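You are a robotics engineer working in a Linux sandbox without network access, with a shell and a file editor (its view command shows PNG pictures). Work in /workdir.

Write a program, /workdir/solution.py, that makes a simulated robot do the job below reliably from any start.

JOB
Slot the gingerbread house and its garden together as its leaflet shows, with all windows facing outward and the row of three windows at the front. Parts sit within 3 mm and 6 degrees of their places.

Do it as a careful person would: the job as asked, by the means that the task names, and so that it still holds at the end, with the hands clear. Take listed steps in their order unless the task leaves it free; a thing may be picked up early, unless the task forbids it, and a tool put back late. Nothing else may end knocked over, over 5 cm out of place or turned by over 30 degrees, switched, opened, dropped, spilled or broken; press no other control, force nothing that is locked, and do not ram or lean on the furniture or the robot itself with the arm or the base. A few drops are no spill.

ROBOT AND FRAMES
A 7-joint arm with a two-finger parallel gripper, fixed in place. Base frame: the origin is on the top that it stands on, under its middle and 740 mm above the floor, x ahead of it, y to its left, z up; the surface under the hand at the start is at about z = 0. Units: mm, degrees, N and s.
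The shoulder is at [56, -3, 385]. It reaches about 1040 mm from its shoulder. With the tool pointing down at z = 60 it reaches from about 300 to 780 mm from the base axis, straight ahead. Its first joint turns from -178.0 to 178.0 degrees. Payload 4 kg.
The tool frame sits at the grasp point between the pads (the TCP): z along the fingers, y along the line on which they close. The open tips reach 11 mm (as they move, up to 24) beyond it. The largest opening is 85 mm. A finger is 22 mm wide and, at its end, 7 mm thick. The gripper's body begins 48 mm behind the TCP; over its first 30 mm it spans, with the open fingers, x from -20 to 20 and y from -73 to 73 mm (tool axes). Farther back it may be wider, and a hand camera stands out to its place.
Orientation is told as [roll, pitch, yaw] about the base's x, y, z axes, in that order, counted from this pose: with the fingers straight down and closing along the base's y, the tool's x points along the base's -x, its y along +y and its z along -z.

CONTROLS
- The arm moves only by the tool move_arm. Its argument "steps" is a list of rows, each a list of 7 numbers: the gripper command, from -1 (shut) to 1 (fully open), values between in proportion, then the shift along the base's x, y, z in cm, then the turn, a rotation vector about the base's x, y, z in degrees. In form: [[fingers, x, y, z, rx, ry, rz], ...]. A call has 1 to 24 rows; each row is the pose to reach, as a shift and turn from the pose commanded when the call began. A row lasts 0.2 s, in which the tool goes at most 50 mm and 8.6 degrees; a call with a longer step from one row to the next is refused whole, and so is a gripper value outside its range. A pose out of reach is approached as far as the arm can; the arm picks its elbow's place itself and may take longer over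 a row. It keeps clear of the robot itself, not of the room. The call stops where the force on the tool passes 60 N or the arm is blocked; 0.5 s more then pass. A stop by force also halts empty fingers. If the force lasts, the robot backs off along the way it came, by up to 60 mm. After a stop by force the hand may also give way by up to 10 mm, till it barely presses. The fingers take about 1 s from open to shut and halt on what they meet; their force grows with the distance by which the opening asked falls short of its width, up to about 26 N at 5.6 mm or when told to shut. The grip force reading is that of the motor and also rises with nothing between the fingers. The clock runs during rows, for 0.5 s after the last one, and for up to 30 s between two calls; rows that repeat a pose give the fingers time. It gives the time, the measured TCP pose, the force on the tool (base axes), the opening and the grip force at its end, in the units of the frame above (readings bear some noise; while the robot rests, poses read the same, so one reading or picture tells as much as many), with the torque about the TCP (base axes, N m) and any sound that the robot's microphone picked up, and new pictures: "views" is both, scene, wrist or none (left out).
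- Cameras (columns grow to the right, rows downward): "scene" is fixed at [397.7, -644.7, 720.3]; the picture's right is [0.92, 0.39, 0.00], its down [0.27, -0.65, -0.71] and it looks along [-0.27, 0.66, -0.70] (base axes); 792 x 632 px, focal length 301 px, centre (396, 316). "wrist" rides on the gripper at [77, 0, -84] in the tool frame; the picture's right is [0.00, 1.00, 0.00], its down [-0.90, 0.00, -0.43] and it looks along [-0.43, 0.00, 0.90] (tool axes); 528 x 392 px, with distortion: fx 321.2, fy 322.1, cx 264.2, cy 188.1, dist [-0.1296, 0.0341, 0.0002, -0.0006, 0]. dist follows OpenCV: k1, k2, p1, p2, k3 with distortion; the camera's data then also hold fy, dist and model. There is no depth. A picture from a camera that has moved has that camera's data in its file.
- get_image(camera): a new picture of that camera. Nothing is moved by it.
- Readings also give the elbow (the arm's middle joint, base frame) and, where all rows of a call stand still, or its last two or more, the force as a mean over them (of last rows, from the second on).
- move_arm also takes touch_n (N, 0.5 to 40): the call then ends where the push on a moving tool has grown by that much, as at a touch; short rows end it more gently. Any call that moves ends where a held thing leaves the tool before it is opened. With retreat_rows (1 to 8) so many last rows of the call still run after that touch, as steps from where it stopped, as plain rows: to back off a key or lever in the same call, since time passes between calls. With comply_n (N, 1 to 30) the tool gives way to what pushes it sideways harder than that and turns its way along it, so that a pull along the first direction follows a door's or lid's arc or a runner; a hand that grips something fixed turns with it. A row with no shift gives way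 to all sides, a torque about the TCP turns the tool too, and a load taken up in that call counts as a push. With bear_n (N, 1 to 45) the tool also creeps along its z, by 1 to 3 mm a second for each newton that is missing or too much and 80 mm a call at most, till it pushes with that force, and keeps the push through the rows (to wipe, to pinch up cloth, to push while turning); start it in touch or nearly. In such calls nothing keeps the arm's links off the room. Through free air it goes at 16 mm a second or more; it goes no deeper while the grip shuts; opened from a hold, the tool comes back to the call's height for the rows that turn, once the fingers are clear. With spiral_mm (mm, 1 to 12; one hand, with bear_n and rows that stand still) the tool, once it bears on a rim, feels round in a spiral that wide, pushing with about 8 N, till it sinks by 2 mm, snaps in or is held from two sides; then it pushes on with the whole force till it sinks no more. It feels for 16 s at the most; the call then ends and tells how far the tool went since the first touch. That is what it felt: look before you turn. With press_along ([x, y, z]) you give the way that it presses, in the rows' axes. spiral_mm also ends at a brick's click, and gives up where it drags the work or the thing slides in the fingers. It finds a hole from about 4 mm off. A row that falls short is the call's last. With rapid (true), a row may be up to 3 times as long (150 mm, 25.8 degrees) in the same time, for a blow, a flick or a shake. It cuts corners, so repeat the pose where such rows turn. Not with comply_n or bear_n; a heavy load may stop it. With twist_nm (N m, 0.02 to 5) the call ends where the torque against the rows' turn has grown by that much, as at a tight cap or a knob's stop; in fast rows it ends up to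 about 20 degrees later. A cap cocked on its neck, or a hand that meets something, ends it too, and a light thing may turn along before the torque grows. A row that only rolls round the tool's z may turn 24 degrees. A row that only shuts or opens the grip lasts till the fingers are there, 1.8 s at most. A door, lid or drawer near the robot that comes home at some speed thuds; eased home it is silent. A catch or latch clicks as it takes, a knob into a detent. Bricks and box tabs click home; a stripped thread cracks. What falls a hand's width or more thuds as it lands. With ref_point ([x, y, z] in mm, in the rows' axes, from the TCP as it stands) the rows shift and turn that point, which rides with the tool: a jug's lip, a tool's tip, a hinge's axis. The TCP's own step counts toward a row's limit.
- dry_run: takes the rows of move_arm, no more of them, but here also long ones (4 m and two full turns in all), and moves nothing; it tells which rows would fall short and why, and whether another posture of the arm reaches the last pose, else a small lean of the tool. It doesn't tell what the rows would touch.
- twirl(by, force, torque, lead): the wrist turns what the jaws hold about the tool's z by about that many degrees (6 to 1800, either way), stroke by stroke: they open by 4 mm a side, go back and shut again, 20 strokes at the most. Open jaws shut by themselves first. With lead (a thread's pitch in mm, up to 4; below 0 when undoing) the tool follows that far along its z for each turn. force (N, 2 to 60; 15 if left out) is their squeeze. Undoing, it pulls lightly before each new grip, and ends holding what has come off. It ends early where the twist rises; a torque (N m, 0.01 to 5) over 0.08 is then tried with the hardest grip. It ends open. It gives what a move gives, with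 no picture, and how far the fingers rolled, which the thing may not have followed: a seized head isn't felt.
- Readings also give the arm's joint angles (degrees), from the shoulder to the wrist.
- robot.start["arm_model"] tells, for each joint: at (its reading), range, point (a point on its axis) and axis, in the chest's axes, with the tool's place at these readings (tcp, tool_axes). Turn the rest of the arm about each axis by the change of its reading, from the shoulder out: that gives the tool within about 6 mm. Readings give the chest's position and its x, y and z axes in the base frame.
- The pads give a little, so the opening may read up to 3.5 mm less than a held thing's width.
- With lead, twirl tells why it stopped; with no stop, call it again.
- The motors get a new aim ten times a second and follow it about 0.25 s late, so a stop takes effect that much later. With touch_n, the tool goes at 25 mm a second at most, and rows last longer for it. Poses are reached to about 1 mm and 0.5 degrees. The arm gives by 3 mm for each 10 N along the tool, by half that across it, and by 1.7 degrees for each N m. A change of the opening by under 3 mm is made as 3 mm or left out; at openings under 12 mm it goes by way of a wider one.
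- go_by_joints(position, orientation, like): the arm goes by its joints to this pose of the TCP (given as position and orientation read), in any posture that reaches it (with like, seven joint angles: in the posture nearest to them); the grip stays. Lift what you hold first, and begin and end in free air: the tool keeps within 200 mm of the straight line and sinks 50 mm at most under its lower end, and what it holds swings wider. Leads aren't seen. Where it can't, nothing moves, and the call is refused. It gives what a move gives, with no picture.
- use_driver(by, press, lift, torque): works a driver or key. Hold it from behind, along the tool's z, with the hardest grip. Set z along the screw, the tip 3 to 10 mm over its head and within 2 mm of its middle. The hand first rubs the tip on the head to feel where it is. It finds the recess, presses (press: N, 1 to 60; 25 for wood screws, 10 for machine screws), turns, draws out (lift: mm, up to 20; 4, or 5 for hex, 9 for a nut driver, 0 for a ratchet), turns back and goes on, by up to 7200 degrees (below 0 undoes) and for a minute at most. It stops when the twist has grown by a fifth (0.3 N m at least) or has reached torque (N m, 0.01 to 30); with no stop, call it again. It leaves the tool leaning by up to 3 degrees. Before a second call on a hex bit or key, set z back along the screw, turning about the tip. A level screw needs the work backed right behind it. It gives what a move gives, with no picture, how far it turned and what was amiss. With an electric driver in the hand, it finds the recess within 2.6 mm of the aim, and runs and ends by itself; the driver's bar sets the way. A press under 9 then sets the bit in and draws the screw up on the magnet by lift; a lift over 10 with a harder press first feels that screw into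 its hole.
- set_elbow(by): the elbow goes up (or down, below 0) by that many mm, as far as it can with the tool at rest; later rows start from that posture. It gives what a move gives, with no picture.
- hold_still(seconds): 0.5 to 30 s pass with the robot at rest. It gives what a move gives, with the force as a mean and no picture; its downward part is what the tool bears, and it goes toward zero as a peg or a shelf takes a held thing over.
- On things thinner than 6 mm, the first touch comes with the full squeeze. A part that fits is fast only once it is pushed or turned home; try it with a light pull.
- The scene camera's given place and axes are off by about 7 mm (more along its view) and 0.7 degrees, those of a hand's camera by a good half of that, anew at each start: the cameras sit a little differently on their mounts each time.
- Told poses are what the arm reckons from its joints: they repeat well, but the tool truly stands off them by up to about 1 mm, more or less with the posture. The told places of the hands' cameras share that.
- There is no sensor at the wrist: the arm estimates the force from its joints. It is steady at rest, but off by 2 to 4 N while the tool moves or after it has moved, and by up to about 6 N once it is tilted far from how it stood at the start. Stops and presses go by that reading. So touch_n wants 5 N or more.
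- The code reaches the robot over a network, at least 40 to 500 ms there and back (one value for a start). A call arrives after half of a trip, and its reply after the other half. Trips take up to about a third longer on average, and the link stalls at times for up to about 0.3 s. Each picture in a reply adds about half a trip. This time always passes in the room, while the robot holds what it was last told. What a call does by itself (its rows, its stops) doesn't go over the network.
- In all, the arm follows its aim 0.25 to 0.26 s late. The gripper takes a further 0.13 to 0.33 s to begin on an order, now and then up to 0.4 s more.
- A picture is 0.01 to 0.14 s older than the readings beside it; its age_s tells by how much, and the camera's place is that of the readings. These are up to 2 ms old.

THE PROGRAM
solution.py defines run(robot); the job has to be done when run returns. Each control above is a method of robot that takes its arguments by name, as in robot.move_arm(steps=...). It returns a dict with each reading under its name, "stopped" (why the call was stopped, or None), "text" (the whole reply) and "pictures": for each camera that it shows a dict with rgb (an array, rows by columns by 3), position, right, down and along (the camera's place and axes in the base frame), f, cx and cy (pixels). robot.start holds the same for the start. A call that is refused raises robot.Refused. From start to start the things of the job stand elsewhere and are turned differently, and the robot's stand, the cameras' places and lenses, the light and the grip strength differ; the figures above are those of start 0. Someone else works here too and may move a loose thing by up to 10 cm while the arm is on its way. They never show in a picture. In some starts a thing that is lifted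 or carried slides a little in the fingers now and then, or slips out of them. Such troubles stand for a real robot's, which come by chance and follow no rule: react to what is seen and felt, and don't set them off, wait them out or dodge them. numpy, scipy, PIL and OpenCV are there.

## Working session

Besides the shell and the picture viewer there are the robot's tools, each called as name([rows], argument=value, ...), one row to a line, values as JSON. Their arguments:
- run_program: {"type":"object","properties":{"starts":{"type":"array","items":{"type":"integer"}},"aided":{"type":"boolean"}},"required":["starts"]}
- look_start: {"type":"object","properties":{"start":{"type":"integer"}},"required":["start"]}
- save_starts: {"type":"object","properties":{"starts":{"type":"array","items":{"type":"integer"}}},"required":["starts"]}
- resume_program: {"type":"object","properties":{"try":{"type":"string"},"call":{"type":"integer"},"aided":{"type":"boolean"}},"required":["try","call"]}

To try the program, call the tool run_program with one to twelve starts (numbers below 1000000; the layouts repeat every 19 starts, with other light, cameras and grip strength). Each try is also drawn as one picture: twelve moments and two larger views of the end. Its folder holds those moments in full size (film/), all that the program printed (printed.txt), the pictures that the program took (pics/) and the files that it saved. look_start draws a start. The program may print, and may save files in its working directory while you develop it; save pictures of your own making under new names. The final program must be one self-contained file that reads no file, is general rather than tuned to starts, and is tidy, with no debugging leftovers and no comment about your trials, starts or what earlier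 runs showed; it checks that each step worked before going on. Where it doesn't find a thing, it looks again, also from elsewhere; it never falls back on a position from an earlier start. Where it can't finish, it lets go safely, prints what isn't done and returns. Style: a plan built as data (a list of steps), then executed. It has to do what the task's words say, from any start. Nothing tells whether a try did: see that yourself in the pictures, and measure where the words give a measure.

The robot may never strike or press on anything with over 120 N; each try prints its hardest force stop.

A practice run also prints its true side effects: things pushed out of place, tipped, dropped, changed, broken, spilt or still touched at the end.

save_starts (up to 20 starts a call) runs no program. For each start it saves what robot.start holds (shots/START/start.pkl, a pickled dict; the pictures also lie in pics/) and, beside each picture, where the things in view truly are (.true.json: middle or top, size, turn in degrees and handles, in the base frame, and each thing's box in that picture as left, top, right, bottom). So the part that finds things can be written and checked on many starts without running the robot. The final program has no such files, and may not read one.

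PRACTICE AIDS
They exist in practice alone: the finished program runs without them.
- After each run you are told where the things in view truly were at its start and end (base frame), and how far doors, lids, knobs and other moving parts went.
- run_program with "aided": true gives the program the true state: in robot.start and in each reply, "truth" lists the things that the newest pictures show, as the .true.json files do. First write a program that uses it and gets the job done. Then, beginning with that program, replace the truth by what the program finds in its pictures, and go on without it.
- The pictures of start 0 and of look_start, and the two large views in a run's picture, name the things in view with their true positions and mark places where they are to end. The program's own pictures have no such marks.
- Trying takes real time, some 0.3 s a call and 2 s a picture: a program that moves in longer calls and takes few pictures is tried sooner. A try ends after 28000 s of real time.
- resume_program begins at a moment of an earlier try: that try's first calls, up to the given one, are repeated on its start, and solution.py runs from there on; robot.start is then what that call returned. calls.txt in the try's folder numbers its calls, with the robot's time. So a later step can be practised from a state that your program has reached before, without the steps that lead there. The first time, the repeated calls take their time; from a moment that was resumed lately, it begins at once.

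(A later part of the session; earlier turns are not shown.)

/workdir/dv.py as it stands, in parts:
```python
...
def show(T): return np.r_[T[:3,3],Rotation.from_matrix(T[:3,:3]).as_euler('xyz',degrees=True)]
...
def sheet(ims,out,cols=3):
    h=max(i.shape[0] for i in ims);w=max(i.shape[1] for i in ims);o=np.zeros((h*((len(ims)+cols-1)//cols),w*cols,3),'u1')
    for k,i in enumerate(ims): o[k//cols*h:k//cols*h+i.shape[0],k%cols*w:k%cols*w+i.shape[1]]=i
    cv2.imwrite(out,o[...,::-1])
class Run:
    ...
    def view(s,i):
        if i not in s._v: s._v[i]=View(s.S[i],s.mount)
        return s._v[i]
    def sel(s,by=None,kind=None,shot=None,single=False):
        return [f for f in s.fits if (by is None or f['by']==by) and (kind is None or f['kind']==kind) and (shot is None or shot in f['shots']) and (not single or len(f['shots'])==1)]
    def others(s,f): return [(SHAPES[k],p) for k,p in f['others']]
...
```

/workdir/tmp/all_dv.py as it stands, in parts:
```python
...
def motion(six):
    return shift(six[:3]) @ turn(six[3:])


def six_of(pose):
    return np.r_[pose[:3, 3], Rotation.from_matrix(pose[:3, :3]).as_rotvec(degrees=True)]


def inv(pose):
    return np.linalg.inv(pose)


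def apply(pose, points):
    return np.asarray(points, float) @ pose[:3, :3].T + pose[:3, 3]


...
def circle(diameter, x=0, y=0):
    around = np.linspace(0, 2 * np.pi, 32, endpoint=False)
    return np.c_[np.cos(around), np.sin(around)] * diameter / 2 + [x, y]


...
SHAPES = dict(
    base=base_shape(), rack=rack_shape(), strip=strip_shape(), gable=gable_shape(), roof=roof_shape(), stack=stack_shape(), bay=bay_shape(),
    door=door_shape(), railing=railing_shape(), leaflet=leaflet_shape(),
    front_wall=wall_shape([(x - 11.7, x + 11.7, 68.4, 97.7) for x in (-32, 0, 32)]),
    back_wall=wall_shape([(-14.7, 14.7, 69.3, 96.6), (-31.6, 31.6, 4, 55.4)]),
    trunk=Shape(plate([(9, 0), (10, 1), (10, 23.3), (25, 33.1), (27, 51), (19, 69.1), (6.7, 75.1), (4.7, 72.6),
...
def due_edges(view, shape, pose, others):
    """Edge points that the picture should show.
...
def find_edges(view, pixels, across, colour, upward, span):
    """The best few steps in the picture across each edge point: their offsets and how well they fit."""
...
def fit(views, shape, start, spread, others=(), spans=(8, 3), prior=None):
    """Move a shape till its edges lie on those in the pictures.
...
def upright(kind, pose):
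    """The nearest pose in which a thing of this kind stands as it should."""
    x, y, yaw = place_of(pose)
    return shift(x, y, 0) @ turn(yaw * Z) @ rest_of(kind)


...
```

View /workdir/pics/v1.png

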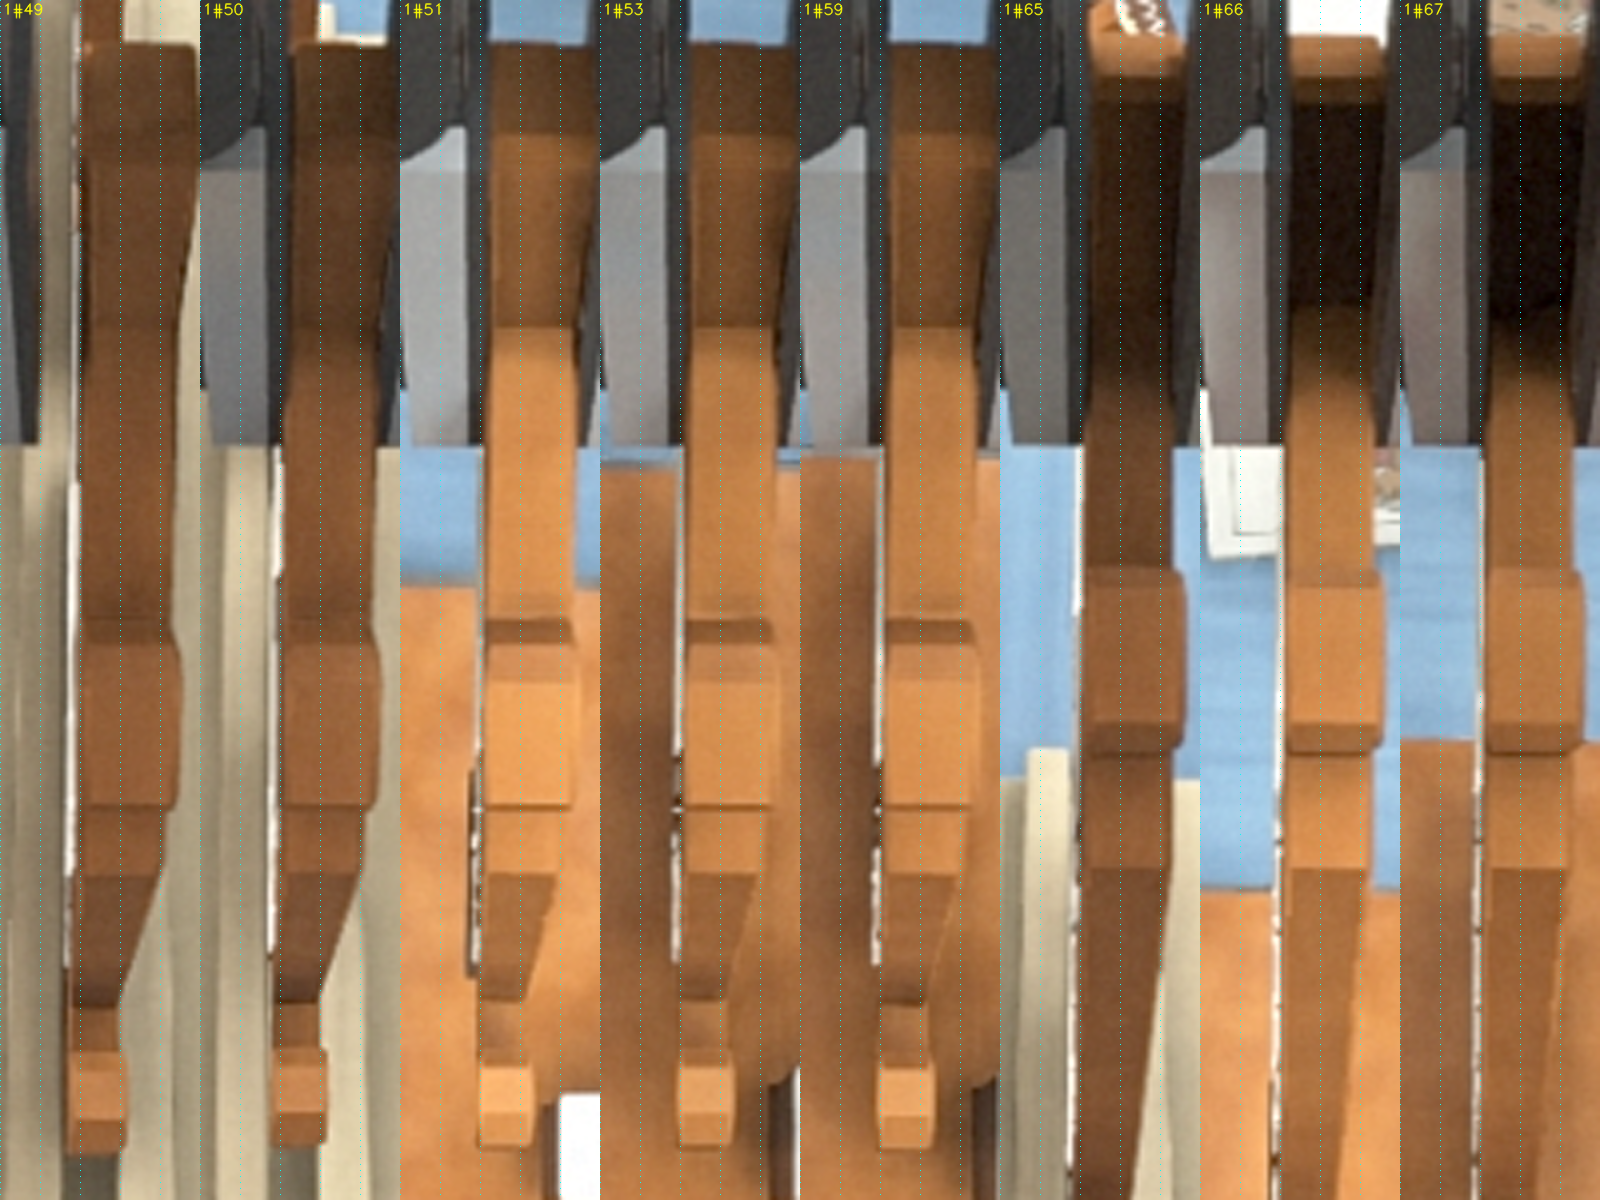

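```bash
cd /workdir
cat > tmp/cal2.py <<'E'
exec(open('/workdir/dv.py').read())
out={}
for name in sys.argv[1:]:
    R=Run(name)
    F=[f for f in R.sel('calibrate')[len(R.sel('calibrate'))//2:]+R.sel('see_seat','base') if f['q']>.6 and f['n']>200]
    base0=[p for k,p in R.things if k=='base'][0]
    sight=[]
    for f in F:
        v=R.view(f['shots'][0]);g=fit([v],SHAPES['base'],f['pose'],(9,9,9,2,2,2),R.others(f),(4,2))
        if g.spread is None: continue
        sight.append((v.tool,inv(v.camera)@g.pose,inv(np.linalg.cholesky(g.spread+np.diag((.3,.3,.3,.1,.1,.06))**2)),f['by'],f['shots'][0]))
        R._v.clear()
    def misses(c,raw=False):
        base,mount=base0@motion(c[6:]),R.mount@motion(c[:6])
        if raw: return np.array([six_of(inv(base)@t@mount@s) for t,s,w,_,_ in sight])
        return np.concatenate([w@six_of(inv(base)@t@mount@s) for t,s,w,_,_ in sight]+[base[2,[0,1,3]]/(.003,.003,.7)])
    c=least_squares(misses,np.zeros(12),loss='soft_l1',f_scale=2).x
    m=misses(c,True);k=np.array([s[3]=='calibrate' for s in sight])
    print(name,'mount change',c[:6],'base',show(base0@motion(c[6:])),len(sight))
    print('  survey res',m[k].mean(0),m[k].std(0));print('  seat res',m[~k].mean(0),m[~k].std(0))
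    c0=np.zeros(12);c0[6:]=six_of(inv(base0)@upright('base',base0));m=misses(c0,True);print('  old mount seat res',m[~k].mean(0),m[~k].std(0))
    print('  tool origin in cam moves by',(inv(R.mount@motion(c[:6]))-inv(R.mount))[:3,3], 'pinch seen at',apply(R.mount@inv(R.mount@motion(c[:6])),[0,0,14]))
    out[name]=R.mount@motion(c[:6])
    pickle.dump(out[name],open(f'/workdir/runs/{name}/mount2.pkl','wb'))
E
export OMP_NUM_THREADS=1; python tmp/cal2.py 018_start1 018_start2 > tmp/o1 & python tmp/cal2.py 018_start8 018_start5 > tmp/o2; wait; cat tmp/o1 tmp/o2
```

```text
018_start1 mount change [-0.44 -0.68  0.26 -0.08  0.02 -0.  ] base [ 453.18 -159.12    0.37   -0.07    0.02   49.22] 120
  survey res [-0.28 -0.1  -0.1   0.04  0.13 -0.02] [0.97 0.53 2.13 0.4  0.44 0.11]
  seat res [-0.    0.    0.01 -0.05 -0.03  0.  ] [0.22 0.23 0.39 0.24 0.18 0.06]
  old mount seat res [-0.15  0.22  0.81 -0.14 -0.03 -0.04] [0.27 0.42 0.4  0.22 0.2  0.06]
  tool origin in cam moves by [ 0.41  0.55 -0.22] pinch seen at [-0.38  0.41 13.57]
018_start2 mount change [-0.02 -0.53  0.31 -0.06 -0.01  0.02] base [ 408.67 -155.58    0.27   -0.04    0.02   40.37] 77
  survey res [-0.03 -0.26 -0.44 -0.15  0.06 -0.01] [0.45 0.31 0.67 0.17 0.23 0.08]
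  seat res [-0.01  0.02  0.03  0.    0.   -0.  ] [0.15 0.16 0.15 0.09 0.09 0.05]
  old mount seat res [ 0.2  -0.13  0.77 -0.08  0.   -0.07] [0.15 0.18 0.16 0.09 0.1  0.05]
  tool origin in cam moves by [ 0.06  0.42 -0.28] pinch seen at [-0.25  0.05 13.57]
018_start8 mount change [ 0.26 -0.11  0.07 -0.01 -0.05 -0.03] base [322.03 290.57  -0.08  -0.13  -0.    81.68] 84
  survey res [ 0.15 -0.43 -0.45 -0.13  0.02 -0.03] [0.42 0.6  1.07 0.18 0.2  0.06]
  seat res [-0.02  0.02 -0.06 -0.07 -0.01  0.  ] [0.19 0.19 0.4  0.28 0.13 0.08]
  old mount seat res [-0.06  0.21 -0.03 -0.22  0.01 -0.02] [0.19 0.19 0.4  0.29 0.14 0.08]
  tool origin in cam moves by [-0.19  0.09 -0.06] pinch seen at [-0.05 -0.17 13.9 ]
018_start5 mount change [ 0.27 -0.18 -0.21 -0.02 -0.04  0.03] base [124.09 419.42   0.03  -0.06  -0.   135.04] 88
  survey res [-0.09 -0.12  0.12 -0.07  0.07 -0.04] [0.34 0.26 0.57 0.13 0.22 0.06]
  seat res [ 0.    0.01  0.01 -0.01  0.    0.  ] [0.18 0.15 0.23 0.15 0.09 0.06]
  old mount seat res [-0.39  0.41 -0.1  -0.09 -0.01  0.06] [0.25 0.17 0.24 0.15 0.1  0.06]
  tool origin in cam moves by [-0.18  0.13  0.22] pinch seen at [-0.21 -0.17 14.14]
```

```bash
cd /workdir; for s in 1 8; do sed -n '/choose back wall/,/choose left stack/p' runs/018_start$s/dev.txt | grep -vE 'search|refused' | cut -c1-165 | awk 'NR<=78'; echo; done > tmp/o1; sed -n 1,60p tmp/o1; echo ...; sed -n '/choose back wall/,/choose left stack/p' runs/018_start8/dev.txt | grep -vE 'search|refused|track' | cut -c1-165
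```

```text
[203|89|392] choose back wall 0.7 tilt 10 8 [ 216.27 -278.1    46.53] 0.0s
[206|90|396]   track back_0.83/219 [-0.63 -0.63  0.89 -0.28  0.02  0.01]
[206|90|396]   trim 2.13
[209|91|402]   track back_0.94/168 [ 1.19  0.61 -0.01 -0.05 -0.15 -0.07]
[210|92|404]   track back_0.81/267 [-0.76  1.45  1.16  0.73  0.09  0.07]
[215|92|414]   squeeze 0.7999999999999998 4.5 7.5
[216|93|415]   held back_0.90/156 [ 0.18 -0.08 -0.01  0.02 -0.06 -0.04] F 4.4 7.5
[216|93|415]   firm [ 0.04  0.37  0.07 -0.21  0.1  -0.02]
[220|94|426]   held back_0.92/133 [ 0.18 -0.23 -0.05 -0.06 -0.19 -0.05] F 4.6 7.5
[220|94|426]   seat base0.81/267 gable0.74/222 gable0.81/217 off [  1.69  -8.25 140.63   0.18  -0.01  -0.49] hosts [-0.06 -0.96  1.69  0.28] W [-0.7, 1.4, -1.5]
[221|95|428]   held back_0.95/114 [ 0.19 -0.3  -0.06 -0.12 -0.18  0.01] F 4.0 7.5
[221|95|428]   seat base0.79/197 gable0.77/148 gable0.57/327 off [ 0.   -3.91 66.21 -0.2  -0.12  0.13] hosts [-0.86 -0.99  2.31  0.01] W [-0.7, -0.9, -0.6]
[222|96|430]   held back_0.89/81 [ 0.21 -0.22 -0.06 -0.04 -0.2   0.03] F 4.3 7.5
[222|96|430]   seat base0.78/191 gable0.76/117 gable0.54/355 off [-1.03 -0.54 52.37  0.13  0.35  0.06] hosts [-0.42 -0.58  1.16  0.05] W [-0.3, 1.7, -2.6]
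[223|97|431]   held back_0.92/87 [ 0.18 -0.4  -0.09 -0.22 -0.19 -0.05] F 4.8 7.5
[223|97|431]   seat base0.78/190 gable0.86/118 gable0.54/340 off [ 0.04 -0.05 51.96 -0.18 -0.15  0.2 ] hosts [-0.6  -0.59  1.09 -0.08] W [-0.9, 0.1, -0.8]
[224|98|434]   held back_0.84/82 [ 0.02 -0.21 -0.06 -0.02 -0.12  0.08] F 4.3 7.5
[224|98|434]   seat base0.68/140 gable0.90/96 gable0.60/301 off [ 0.28 -0.02 19.33 -0.1  -0.19  0.09] hosts [-0.24 -0.3   0.37  0.01] W [-0.3, -0.1, -1.9]
[225|99|436]   held back_0.75/71 [ 0.08 -0.42 -0.11 -0.19 -0.13 -0.14] F 4.5 7.5
[228|100|442]   seat base0.75/258 gable0.77/138 gable0.56/312 off  hosts [-0.72 -0.25  0.58 -0.05] W [0.4, 0.5, -0.4]
[228|100|442]  ! release it doesn't sit in its place [('back_wall', 0.75), ('base', 0.75), ('gable', 0.77), ('gable', 0.56), ('back_wall', 0.75)]
[228|100|442] choose back wall 0.7 tilt 10 8 [ 384.13  -99.83 -130.64] 0.0s
[231|101|449]   track back_0.72/65 [-6.75 -8.63 -1.   -0.52  0.09 -0.15]
[231|101|449]   track roof0.77/265 [ 0.2  -0.27  0.33  0.01 -0.12  0.06]
[231|101|449]   track roof0.77/299 [-0.35 -0.16  0.15 -0.1  -0.11 -0.04]
[231|101|449]   track pilla0.65/53 [-0.45  0.26  0.91  0.02  0.06 -1.45]
[231|101|449]   track stack0.88/87 [ 0.77 -0.03 -0.41 -0.11 -0.5  -0.02]
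[231|101|449]   trim 0.85
[234|102|456]   track back_0.04/111 [-0.95  0.94 -0.03  0.08  0.01  1.38]
[235|102|457]  ! pick it isn't where it was [('roof', 0.77), ('roof', 0.77), ('pillar_box', 0.65), ('stack', 0.88), ('back_wall', 0.04)]
[235|102|457] choose back wall 2.1 tilt 0 8 [ 381.98  -89.08 -130.78] 0.0s
[238|103|464]   track back_0.97/49 [ 9.14 -6.03  0.13 -0.02 -0.    0.29]
[238|103|464]   track roof0.76/270 [ 0.24 -0.04  0.66 -0.23 -0.19  0.01]
[238|103|464]   track roof0.80/303 [ 0.2   0.03  0.54 -0.03 -0.14  0.05]
[238|103|464]   track pilla0.56/63 [  0.4    0.06   1.02   0.06  -0.12 -10.78]
[238|103|464]   track stack0.85/81 [ 0.69  0.03 -0.68 -0.13 -0.67 -0.17]
[238|103|464]   trim 0.93
[241|104|471]   track back_0.28/143 [-0.09  0.52 -0.05  0.18  0.08 -0.5 ]
[242|104|472]  ! pick it isn't where it was [('roof', 0.76), ('roof', 0.8), ('pillar_box', 0.56), ('stack', 0.85), ('back_wall', 0.28)]
[242|104|472] SKIP back wall the back wall wouldn't go in
[242|104|472] choose front wall 0.8 tilt 0 8 [ 107.81 -395.11   46.47] 0.0s
[246|105|478]   track front0.75/231 [-0.83 -2.8   0.22 -2.45  0.08  0.35]
[246|105|478]   trim 2.38
[249|106|484]   track front0.78/288 [ 1.14  5.75  0.29  0.75 -0.21  0.16]
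[250|107|486]   track front0.94/243 [-0.38 -0.91  0.35  0.04 -0.03 -0.48]
[251|108|488]   track front0.94/241 [ 0.03  0.32  1.13  0.2  -0.15 -0.11]
[256|108|497]   squeeze 0.7999999999999998 4.4 7.5
[257|109|498]   held front0.94/158 [-0.01  0.02  0.    0.    0.    0.01] F 4.9 7.5
[257|109|498]   firm [ 0.12  0.22  0.29 -0.27 -0.12 -0.15]
[261|110|506]   held front0.87/117 [-0.01 -0.27  0.06 -0.1  -0.01 -0.08] F 4.0 7.5
[261|110|506]   seat base0.82/262 gable0.56/159 gable0.65/220 off [ -0.93  -7.04 139.62   0.14  -0.11  -0.35] hosts [0.6  0.01 0.25 0.3 ] W [-0.6, 1.9, -1.0]
[262|111|508]   held front0.86/97 [-0.02 -0.33  0.07 -0.14 -0.01 -0.06] F 4.6 7.5
[262|111|508]   seat base0.96/258 gable0.41/312 gable0.33/152 off [ 0.57 -4.21 65.89  0.17 -0.11 -0.06] hosts [0.21 0.05 0.93 0.09] W [-1.7, 1.2, -0.3]
[263|112|510]   held front0.91/110 [ 0.07 -0.35 -0.02 -0.22 -0.04 -0.04] F 4.7 7.5
[263|112|510]   seat base0.93/262 gable0.48/312 gable0.35/114 off [ 0.12 -1.43 52.34 -0.36  0.15  0.65] hosts [-0.12  0.42  0.28 -0.11] W [0.8, 0.4, -1.4]
[264|113|512]   held front0.94/108 [ 0.01 -0.33  0.06 -0.15 -0.03 -0.04] F 4.8 7.5
[264|113|512]   seat base0.92/265 gable0.44/311 gable0.34/108 off [-0.68  0.07 51.53  0.09 -0.14  0.11] hosts [ 0.21  0.31  0.52 -0.06] W [-0.5, -0.2, -1.9]
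[265|114|514]   held front0.93/106 [ 0.02 -0.35  0.02 -0.19 -0.03 -0.  ] F 4.5 7.5
[265|114|514]   seat base0.92/266 gable0.36/314 gable0.31/118 off [ 0.27  0.06 52.31  0.08 -0.1  -0.3 ] hosts [ 0.1   0.28  0.47 -0.16] W [0.4, 1.4, -0.4]
[266|115|515]   held front0.92/106 [-0.02 -0.46  0.07 -0.24 -0.02 -0.01] F 4.6 7.5
...
[358|125|821] choose back wall 1.4 tilt 10 8 [371.61  15.61 -87.15] 0.0s
[362|126|829]   trim 2.14
[371|128|849]   squeeze 0.7999999999999998 2.2 8.0
[372|129|851]   held back_0.96/142 [-0.01 -0.    0.02 -0.01  0.    0.01] F 2.6 8.0
[372|129|851]   firm [-0.17 -0.68  0.6  -0.39  0.17 -0.12]
[376|130|862]   held back_0.77/137 [-0.1   0.04 -0.08 -0.01 -0.08 -0.01] F 3.4 8.0
[376|130|862]   seat base0.75/303 gable0.65/212 gable0.70/217 off [  1.13  -7.9  134.44   0.42   0.42  -1.04] hosts [ 0.42 -0.34  1.12  0.66] W [-1.6, 0.7, -1.7]
[377|131|865]   held back_0.84/84 [-0.05 -0.28 -0.02 -0.18 -0.11 -0.03] F 2.7 8.0
[377|131|865]   seat base0.78/256 gable0.66/115 gable0.56/303 off [ 0.34 -4.38 65.81 -0.29 -0.4   0.39] hosts [-0.57 -0.59  1.81 -0.01] W [-1.6, -1.3, -1.8]
[378|132|866]   held back_0.88/94 [-0.08 -0.33 -0.03 -0.2  -0.09 -0.05] F 2.5 8.0
[378|132|866]   seat base0.83/234 gable0.81/104 gable0.52/302 off [-1.46 -0.7  53.25 -0.44  0.13 -0.36] hosts [-0.25 -0.09  1.33  0.17] W [-2.2, -0.2, -1.8]
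[379|133|869]   held back_0.88/92 [-0.11 -0.43 -0.02 -0.26 -0.09 -0.04] F 2.7 8.0
[379|133|869]   seat base0.77/230 gable0.72/107 gable0.52/308 off [ 0.05 -0.32 51.55  0.14 -0.1   0.41] hosts [-0.22  0.38  0.73 -0.09] W [-1.6, 0.3, -2.1]
[380|134|871]   held back_0.88/90 [-0.16 -0.42 -0.01 -0.26 -0.06 -0.04] F 2.9 7.7
[380|134|871]   seat base0.76/241 gable0.84/110 gable0.57/314 off [-0.04  0.55 52.45  0.13  0.   -0.04] hosts [-0.37  0.39  0.96 -0.11] W [-1.4, 0.9, -0.7]
[381|135|873]   held back_0.88/90 [-0.14 -0.44 -0.01 -0.27 -0.07 -0.05] F 2.6 7.7
[381|135|873]   seat base0.74/237 gable0.83/110 gable0.59/318 off [ 0.35  0.31 52.36  0.19 -0.07 -0.14] hosts [-0.14  0.47  0.4  -0.03] W [-1.0, 0.7, -2.0]
[382|136|875]   held back_0.88/90 [-0.13 -0.39 -0.01 -0.24 -0.08 -0.05] F 2.3 7.7
[382|136|875]   seat base0.75/240 gable0.84/109 gable0.54/318 off [ 0.23  0.33 51.98  0.16 -0.09 -0.09] hosts [-0.36  0.51  0.76 -0.09] W [-1.1, 1.3, -2.4]
[383|137|878]   held back_0.85/91 [-0.13 -0.39 -0.02 -0.24 -0.08 -0.05] F 2.3 7.7
[383|137|878]   seat base0.75/234 gable0.83/109 gable0.57/296 off [ 0.06  0.26 52.29  0.14 -0.04 -0.07] hosts [-0.22  0.52  0.75 -0.11] W [-1.2, 0.9, -2.0]
[384|138|880]   held back_0.87/90 [-0.09 -0.36 -0.03 -0.22 -0.09 -0.04] F 2.2 7.7
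[384|138|880]   seat base0.75/236 gable0.77/110 gable0.57/320 off [ 0.12  0.38 52.13 -0.06 -0.   -0.11] hosts [-0.38  0.48  1.23 -0.09] W [0.5, 0.0, -1.4]
[385|139|883]   held back_0.87/87 [ 0.43 -0.33  0.01 -0.19 -0.41 -0.04] F 3.3 7.7
[385|139|883]   seat base0.95/143 gable0.93/91 gable0.64/313 off [-0.08  0.24 18.73  0.13  0.16 -0.13] hosts [-0.75  0.28  0.68 -0.13] W [0.1, -0.8, -2.5]
[386|140|886]   held back_0.77/94 [-0.45 -0.35 -0.1  -0.19  0.12 -0.07] F 2.6 7.7
[389|141|893]   seat base0.78/271 gable0.59/136 gable0.64/293 off  hosts [-0.34  0.48  0.57 -0.12] W [-0.3, 0.0, -2.3]
[389|141|893] PLACED back wall back_0.73/104 [-1.52  1.54  0.83  0.76  0.61  0.33]
[389|141|893] choose front wall 2.2 tilt 0 8 [ 380.49 -143.12   92.57] 0.0s
[393|142|902]   trim 2.36
[402|144|922]   squeeze 0.7999999999999998 2.1 8.0
[403|145|924]   held front0.94/156 [-0.01  0.02 -0.03  0.01  0.01  0.  ] F 2.3 8.0
[403|145|924]   firm [-0.53  0.93 -0.48  0.54  0.27  0.03]
[407|146|934]   held front0.89/106 [ 0.21 -0.63  0.43 -0.47 -0.24 -0.03] F 2.3 8.0
[407|146|934]   seat base0.84/263 gable0.64/164 gable0.73/182 off [ -0.46  -7.58 138.72  -0.23   0.09   0.04] hosts [-0.01 -0.71  1.21 -0.17] W [-1.7, 0.5, -2.6]
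[408|147|937]   held front0.87/92 [ 0.23 -1.08  0.5  -0.7  -0.22 -0.04] F 2.8 8.0
[408|147|937]   seat base0.91/269 gable0.42/272 gable0.73/86 off [ 0.7  -3.56 66.57  0.16  0.03 -0.05] hosts [ 0.09 -0.5   0.91 -0.06] W [-0.4, 0.5, -2.2]
[409|148|939]   held front0.62/110 [-0.06 -1.43 -0.02 -0.85 -0.03 -0.14] F 2.2 8.0 best 0.79 [-0.57 -1.87  2.49 -1.09  0.84 -0.18]
[409|148|939]   seat base0.95/277 gable0.49/272 gable0.61/62 off [-0.49  0.02 52.66  0.27 -0.04 -0.12] hosts [ 0.27 -0.32  0.46  0.07] W [-0.2, -1.0, -2.2]
[410|149|941]   held front0.83/110 [ 0.25 -1.03  0.46 -0.66 -0.21 -0.01] F 2.2 8.0
[410|149|941]   seat base0.95/271 gable0.47/276 gable0.71/64 off [ 0.47 -0.79 51.72 -0.34 -0.48 -0.35] hosts [ 0.41 -0.24  0.6   0.26] W [-0.9, -1.2, -2.0]
[411|150|944]   held front0.63/106 [-0.   -1.36  0.09 -0.81 -0.08 -0.13] F 2.3 8.0 SLID 0.83 [-0.38 -1.45  2.13 -0.89 -0.14 -0.18]
[411|150|944]   seat base0.96/275 gable0.46/267 gable0.61/58 off [ 0.12 -1.75 53.94 -1.18 -0.07  0.19] hosts [ 0.25 -0.26  0.72  0.06] W [0.5, 0.5, -2.6]
[412|151|946]   held front0.76/119 [ 0.06 -0.11  0.06 -0.06 -0.02 -0.04] F 2.8 8.0
[412|151|946]   seat base0.95/275 gable0.47/287 gable0.69/49 off [-0.36 -0.43 52.58 -0.12 -0.22 -0.06] hosts [ 0.29 -0.04  0.54  0.32] W [-0.2, -1.2, -3.0]
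[413|152|948]   held front0.85/121 [-0.17 -0.22 -0.41 -0.12  0.14 -0.04] F 2.5 8.0
[413|152|948]   seat base0.93/281 gable0.47/274 gable0.73/45 off [-0.46 -0.18 52.5  -0.06  0.31 -0.07] hosts [ 0.3  -0.02  0.51  0.31] W [-1.9, -0.1, -2.1]
[414|153|951]   held front0.84/120 [-0.17 -0.23 -0.41 -0.13  0.13 -0.04] F 2.3 7.7
[414|153|951]   seat base0.92/278 gable0.46/273 gable0.73/40 off [-0.33 -0.34 52.23 -0.1   0.26 -0.14] hosts [0.28 0.06 0.52 0.38] W [-2.1, -1.0, -1.8]
[415|154|953]   held front0.73/115 [ 0.05 -0.22  0.07 -0.13 -0.01 -0.  ] F 2.8 8.0
[415|154|953]   seat base0.96/274 gable0.47/272 gable0.76/37 off [ 0.36 -0.25 52.37 -0.14 -0.14 -0.18] hosts [0.33 0.15 0.49 0.42] W [-0.4, -1.4, -1.1]
[416|155|957]   held front0.73/124 [-0.38  0.14 -0.44  0.13  0.2   0.01] F 2.4 7.7
[416|155|957]   seat base0.93/278 gable0.38/226 gable0.51/35 off [-0.04 -0.34 19.26 -0.17 -0.17 -0.2 ] hosts [0.34 0.37 0.36 0.43] W [-1.0, 0.0, -3.7]
[417|156|959]   held front0.78/120 [-0.54  0.29 -0.34  0.23  0.25  0.06] F 2.4 7.7
[420|157|966]   seat base0.93/277 gable0.51/264 gable0.56/80 off  hosts [0.14 0.31 1.21 0.39] W [-0.6, 0.7, -2.0]
[420|157|966]  ! release it doesn't sit in its place [('front_wall', 0.78), ('base', 0.93), ('gable', 0.51), ('gable', 0.56), ('front_wall', 0.58)]
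[420|157|966] choose front wall 0.3 tilt 0 8 [334.31 292.    81.94] 0.0s
[492|179|1135]  ! pick a front wall is nowhere to be seen [('front_wall', 0.02), ('front_wall', 0.01), ('front_wall', 0.01), ('front_wall', 0.01), ('front_wall', 0.0
[492|179|1135] choose front wall 0.3 tilt 0 8 [333.89 291.95  82.03] 0.0s
[564|201|1304]  ! pick a front wall is nowhere to be seen [('front_wall', 0.01), ('front_wall', 0.02), ('front_wall', 0.01), ('front_wall', 0.03), ('front_wall', 0.0
[564|201|1304] SKIP front wall the front wall wouldn't go in
[564|201|1304] choose back roof 0.5 tilt 0 32 [ 427.72  562.24 -175.78] 0.1s
[572|204|1326]   squeeze 0.8999999999999986 1.3 31.5
[573|205|1327]   held roof0.83/616 [ 0.    0.01 -0.01  0.    0.01  0.  ] F 1.3 31.5
[573|205|1327]   firm [ 0.04  0.72 -1.5   0.44 -0.01 -0.09]
[577|206|1339]   held roof0.86/616 [-0.02  0.01 -0.03 -0.01 -0.03  0.03] F 1.2 31.5
[577|206|1339]   seat base0.94/111 gable0.57/58 gable0.69/57 off [-0.12 -4.13 45.81  0.46 -0.41  0.18] hosts [-0.08  0.09 -0.21  0.17] W [-2.2, 1.5, -2.3]
[578|207|1341]   held roof0.84/615 [-0.01  0.   -0.02 -0.01 -0.02  0.01] F 1.0 31.5
[578|207|1341]   seat base0.79/93 gable0.77/59 gable0.66/65 off [-0.08  0.43 13.64 -0.11  0.04  0.44] hosts [ 0.1   0.19 -0.5   0.26] W [-3.0, 1.4, -2.0]
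[579|208|1343]   held roof0.81/615 [-0.01 -0.02  0.01 -0.06 -0.06 -0.  ] F 0.9 31.5
[579|208|1343]   seat base0.74/93 gable0.56/63 gable0.79/64 off [-0.27  0.25 11.95 -0.15  0.13 -0.23] hosts [-0.06  0.09 -0.35  0.32] W [-1.3, 0.3, -1.9]
[580|209|1345]   held roof0.82/615 [-0.01  0.   -0.02 -0.03 -0.05  0.  ] F 1.2 31.5
[580|209|1345]   seat base0.76/93 gable0.75/63 gable0.73/65 off [-0.64 -0.13 13.18 -0.11  0.09 -0.24] hosts [0.08 0.12 0.09 0.31] W [-3.0, 0.9, -0.8]
[581|210|1347]   held roof0.83/615 [-0.   -0.01 -0.01 -0.02 -0.04 -0.  ] F 0.7 31.5
[581|210|1347]   seat base0.79/93 gable0.76/62 gable0.87/64 off [ 0.54 -0.09 12.92 -0.31  0.34 -0.25] hosts [ 0.11  0.03 -0.21  0.59] W [-2.1, -0.9, -0.2]
[582|211|1350]   held roof0.83/615 [-0.02  0.01 -0.04 -0.   -0.02  0.02] F 0.9 31.5
[582|211|1350]   seat base0.81/94 gable0.82/52 gable0.89/64 off [ 0.04  0.43 12.87  0.12 -0.26  0.13] hosts [-0.26 -0.02 -0.39  0.49] W [-1.8, 1.5, -3.0]
[583|212|1352]   held roof0.83/615 [-0.01  0.02 -0.05 -0.01 -0.02  0.01] F 1.5 31.5
[583|212|1352]   seat base0.77/93 gable0.75/58 gable0.79/64 off [-0.01  0.18 13.44  0.19 -0.3   0.08] hosts [-0.23  0.04 -0.35  0.44] W [-1.6, -1.0, -1.4]
[584|213|1354]   held roof0.79/592 [-0.13  0.11 -0.04  0.53  0.58 -0.02] F 1.0 31.5
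[584|213|1354]   seat base0.72/93 gable0.71/69 gable0.62/70 off [ 0.41 -0.08  6.26  0.28 -0.34  0.1 ] hosts [-0.26 -0.04 -0.07  0.35] W [-1.7, 1.9, -0.3]
[585|214|1356]   held roof0.78/574 [-0.19  0.16 -0.09  0.81  0.69  0.01] F 1.3 31.5
[588|215|1361]   seat base0.95/112 gable0.71/85 gable0.67/81 off  hosts [-0.4  -0.06 -0.25  0.27] W [-1.3, 1.5, -2.2]
[588|215|1361] PLACED back roof roof0.85/571 [-0.64 -0.86  0.94  0.02  0.    0.15]
[588|215|1361] choose front roof 0.6 tilt 0 32 [234.36 552.12  72.93] 0.0s
[597|218|1384]   squeeze 0.8999999999999986 1.4 31.5
[598|219|1386]   held roof0.86/616 [ 0.01  0.01 -0.01  0.01  0.01  0.01] F 1.4 31.5
[598|219|1386]   firm [-0.01  0.7  -1.41  0.52 -0.04  0.02]
[601|220|1394]   held roof0.73/614 [ 0.06  0.01 -0.03 -0.01  0.05 -0.02] F 0.8 31.5
[601|220|1394]   seat base0.97/159 gable0.83/40 gable0.97/40 off [-0.2  -3.99 44.44 -0.06 -0.1   0.33] hosts [ 0.29 -0.17 -0.01  0.37] W [0.8, -0.2, -1.5]
[602|221|1396]   held roof0.63/613 [ 0.07 -0.01 -0.03 -0.    0.08 -0.03] F 1.1 31.5 best 0.64 [ 0.07 -0.01 -0.03 -0.01  0.09 -0.03]
[602|221|1396]   seat base0.93/139 gable0.64/46 gable0.97/45 off [ 0.53 -0.29 12.37  0.06  0.1  -0.53] hosts [-0.26 -0.18  0.44  0.61] W [2.3, -1.8, -1.4]
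[603|222|1399]   held roof0.63/613 [ 0.09 -0.   -0.03 -0.05  0.12 -0.01] F 1.4 31.5 best 0.64 [ 0.09  0.   -0.03 -0.09  0.13 -0.01]
[603|222|1399]   seat base0.98/135 gable0.87/45 gable0.95/44 off [-0.62  0.5  13.28 -0.07  0.2   0.34] hosts [0.63 0.07 0.03 0.34] W [2.2, -1.5, -2.2]
[604|223|1401]   held roof0.67/613 [ 0.08  0.   -0.01 -0.05  0.13 -0.02] F 1.2 31.5 best 0.68 [ 0.09  0.01 -0.01 -0.07  0.14 -0.01]
[604|223|1401]   seat base0.96/141 gable0.70/49 gable0.96/44 off [ 0.02 -0.5  13.49  0.06  0.34  0.33] hosts [1.12 0.09 0.02 0.29] W [1.4, -1.2, -2.9]
[605|224|1404]   held roof0.63/613 [ 0.09 -0.01 -0.02 -0.03  0.12 -0.02] F 1.3 31.5 best 0.63 [ 0.1  -0.01 -0.02 -0.04  0.13 -0.02]
[605|224|1404]   seat base0.96/137 gable0.79/47 gable0.93/44 off [-0.35 -0.01 13.22 -0.04 -0.14 -0.06] hosts [ 0.61 -0.09  0.16  0.35] W [1.5, -0.2, -0.6]
[606|225|1406]   held roof0.72/591 [ 0.04  0.2  -0.11  0.99  0.33 -0.03] F 0.8 31.5
[606|225|1406]   seat base0.93/137 gable0.46/49 gable0.65/47 off [-0.48 -0.14  6.12 -0.05 -0.12 -0.18] hosts [ 0.76 -0.05  0.18  0.45] W [0.3, -1.0, -2.4]
[607|226|1408]   held roof0.69/546 [ 0.04  0.04 -0.13  0.87  0.31 -0.  ] F 1.3 31.5 best 0.71 [ 0.02  0.17 -0.19  1.97  0.26 -0.  ]
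[610|227|1415]   seat base0.97/152 gable0.75/59 gable0.77/58 off  hosts [ 0.67 -0.26 -0.34  0.47] W [0.9, -2.2, -1.1]
[610|227|1415] PLACED front roof roof0.79/572 [ 0.52 -1.13  0.99 -0.25  0.44  0.32]
[610|227|1415] choose left stack 1.1 tilt 10 27 [ 548.96  471.9  -170.42] 0.3s
```

```bash
cd /workdir; cat >> dv.py <<'E'
def whole(R,sh,sc=2,box=None):
    F=[f for f in R.fits if f['shots']==[sh]];last={}
    for f in F:
        key=(f['kind'],tuple(np.round(f['pose'][:3,3]/25)))
        if f['by']=='fit_held':
            key=f['kind']
            if key in last and last[key]['spans']==(2,2): continue
        last[key]=f
    v=R.view(sh);im=cv2.resize(((v.rgb/255)**.8*255).astype('u1'),None,fx=sc,fy=sc,interpolation=cv2.INTER_CUBIC)
    for f in last.values():
        d=due_edges(v,SHAPES[f['kind']],f['pose'],R.others(f))
        if not d: continue
        off,w=find_edges(v,*d[1:5],3);ok=(w*(abs(off)<1.2)).max(1)>.2
        for p,k in zip(d[1],ok): cv2.circle(im,tuple(np.round(((p+.5)*sc-.5)*8).astype(int)),8,(0,255,0) if k else (255,0,255),-1,cv2.LINE_AA,3)
    im=im[::-1,::-1]
    if box: im=im[int(box[2]*sc):int(box[3]*sc),int(box[0]*sc):int(box[1]*sc)]
    im=im.copy();cv2.putText(im,f"{R.name[9:]}#{sh} "+' '.join(f"{f['kind'][:5]}{f['q']:.2f}" for f in last.values()),(2,14),0,.5,(255,255,0),1,cv2.LINE_AA);return im
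E
cat > tmp/v1.py <<'E'
exec(open('dv.py').read())
R=Run('018_start1');R8=Run('018_start8')
sheet([whole(R,97,2.5,(130,400,0,392)),whole(R,113,2.5,(130,400,0,392))],'pics/v1.png',2)
sheet([whole(R8,209,1.5),whole(R8,222,1.5),whole(R8,215,1.5),whole(R8,157,1.5)],'pics/v2.png',2)
E
python tmp/v1.py
```

```text
(no output)
```

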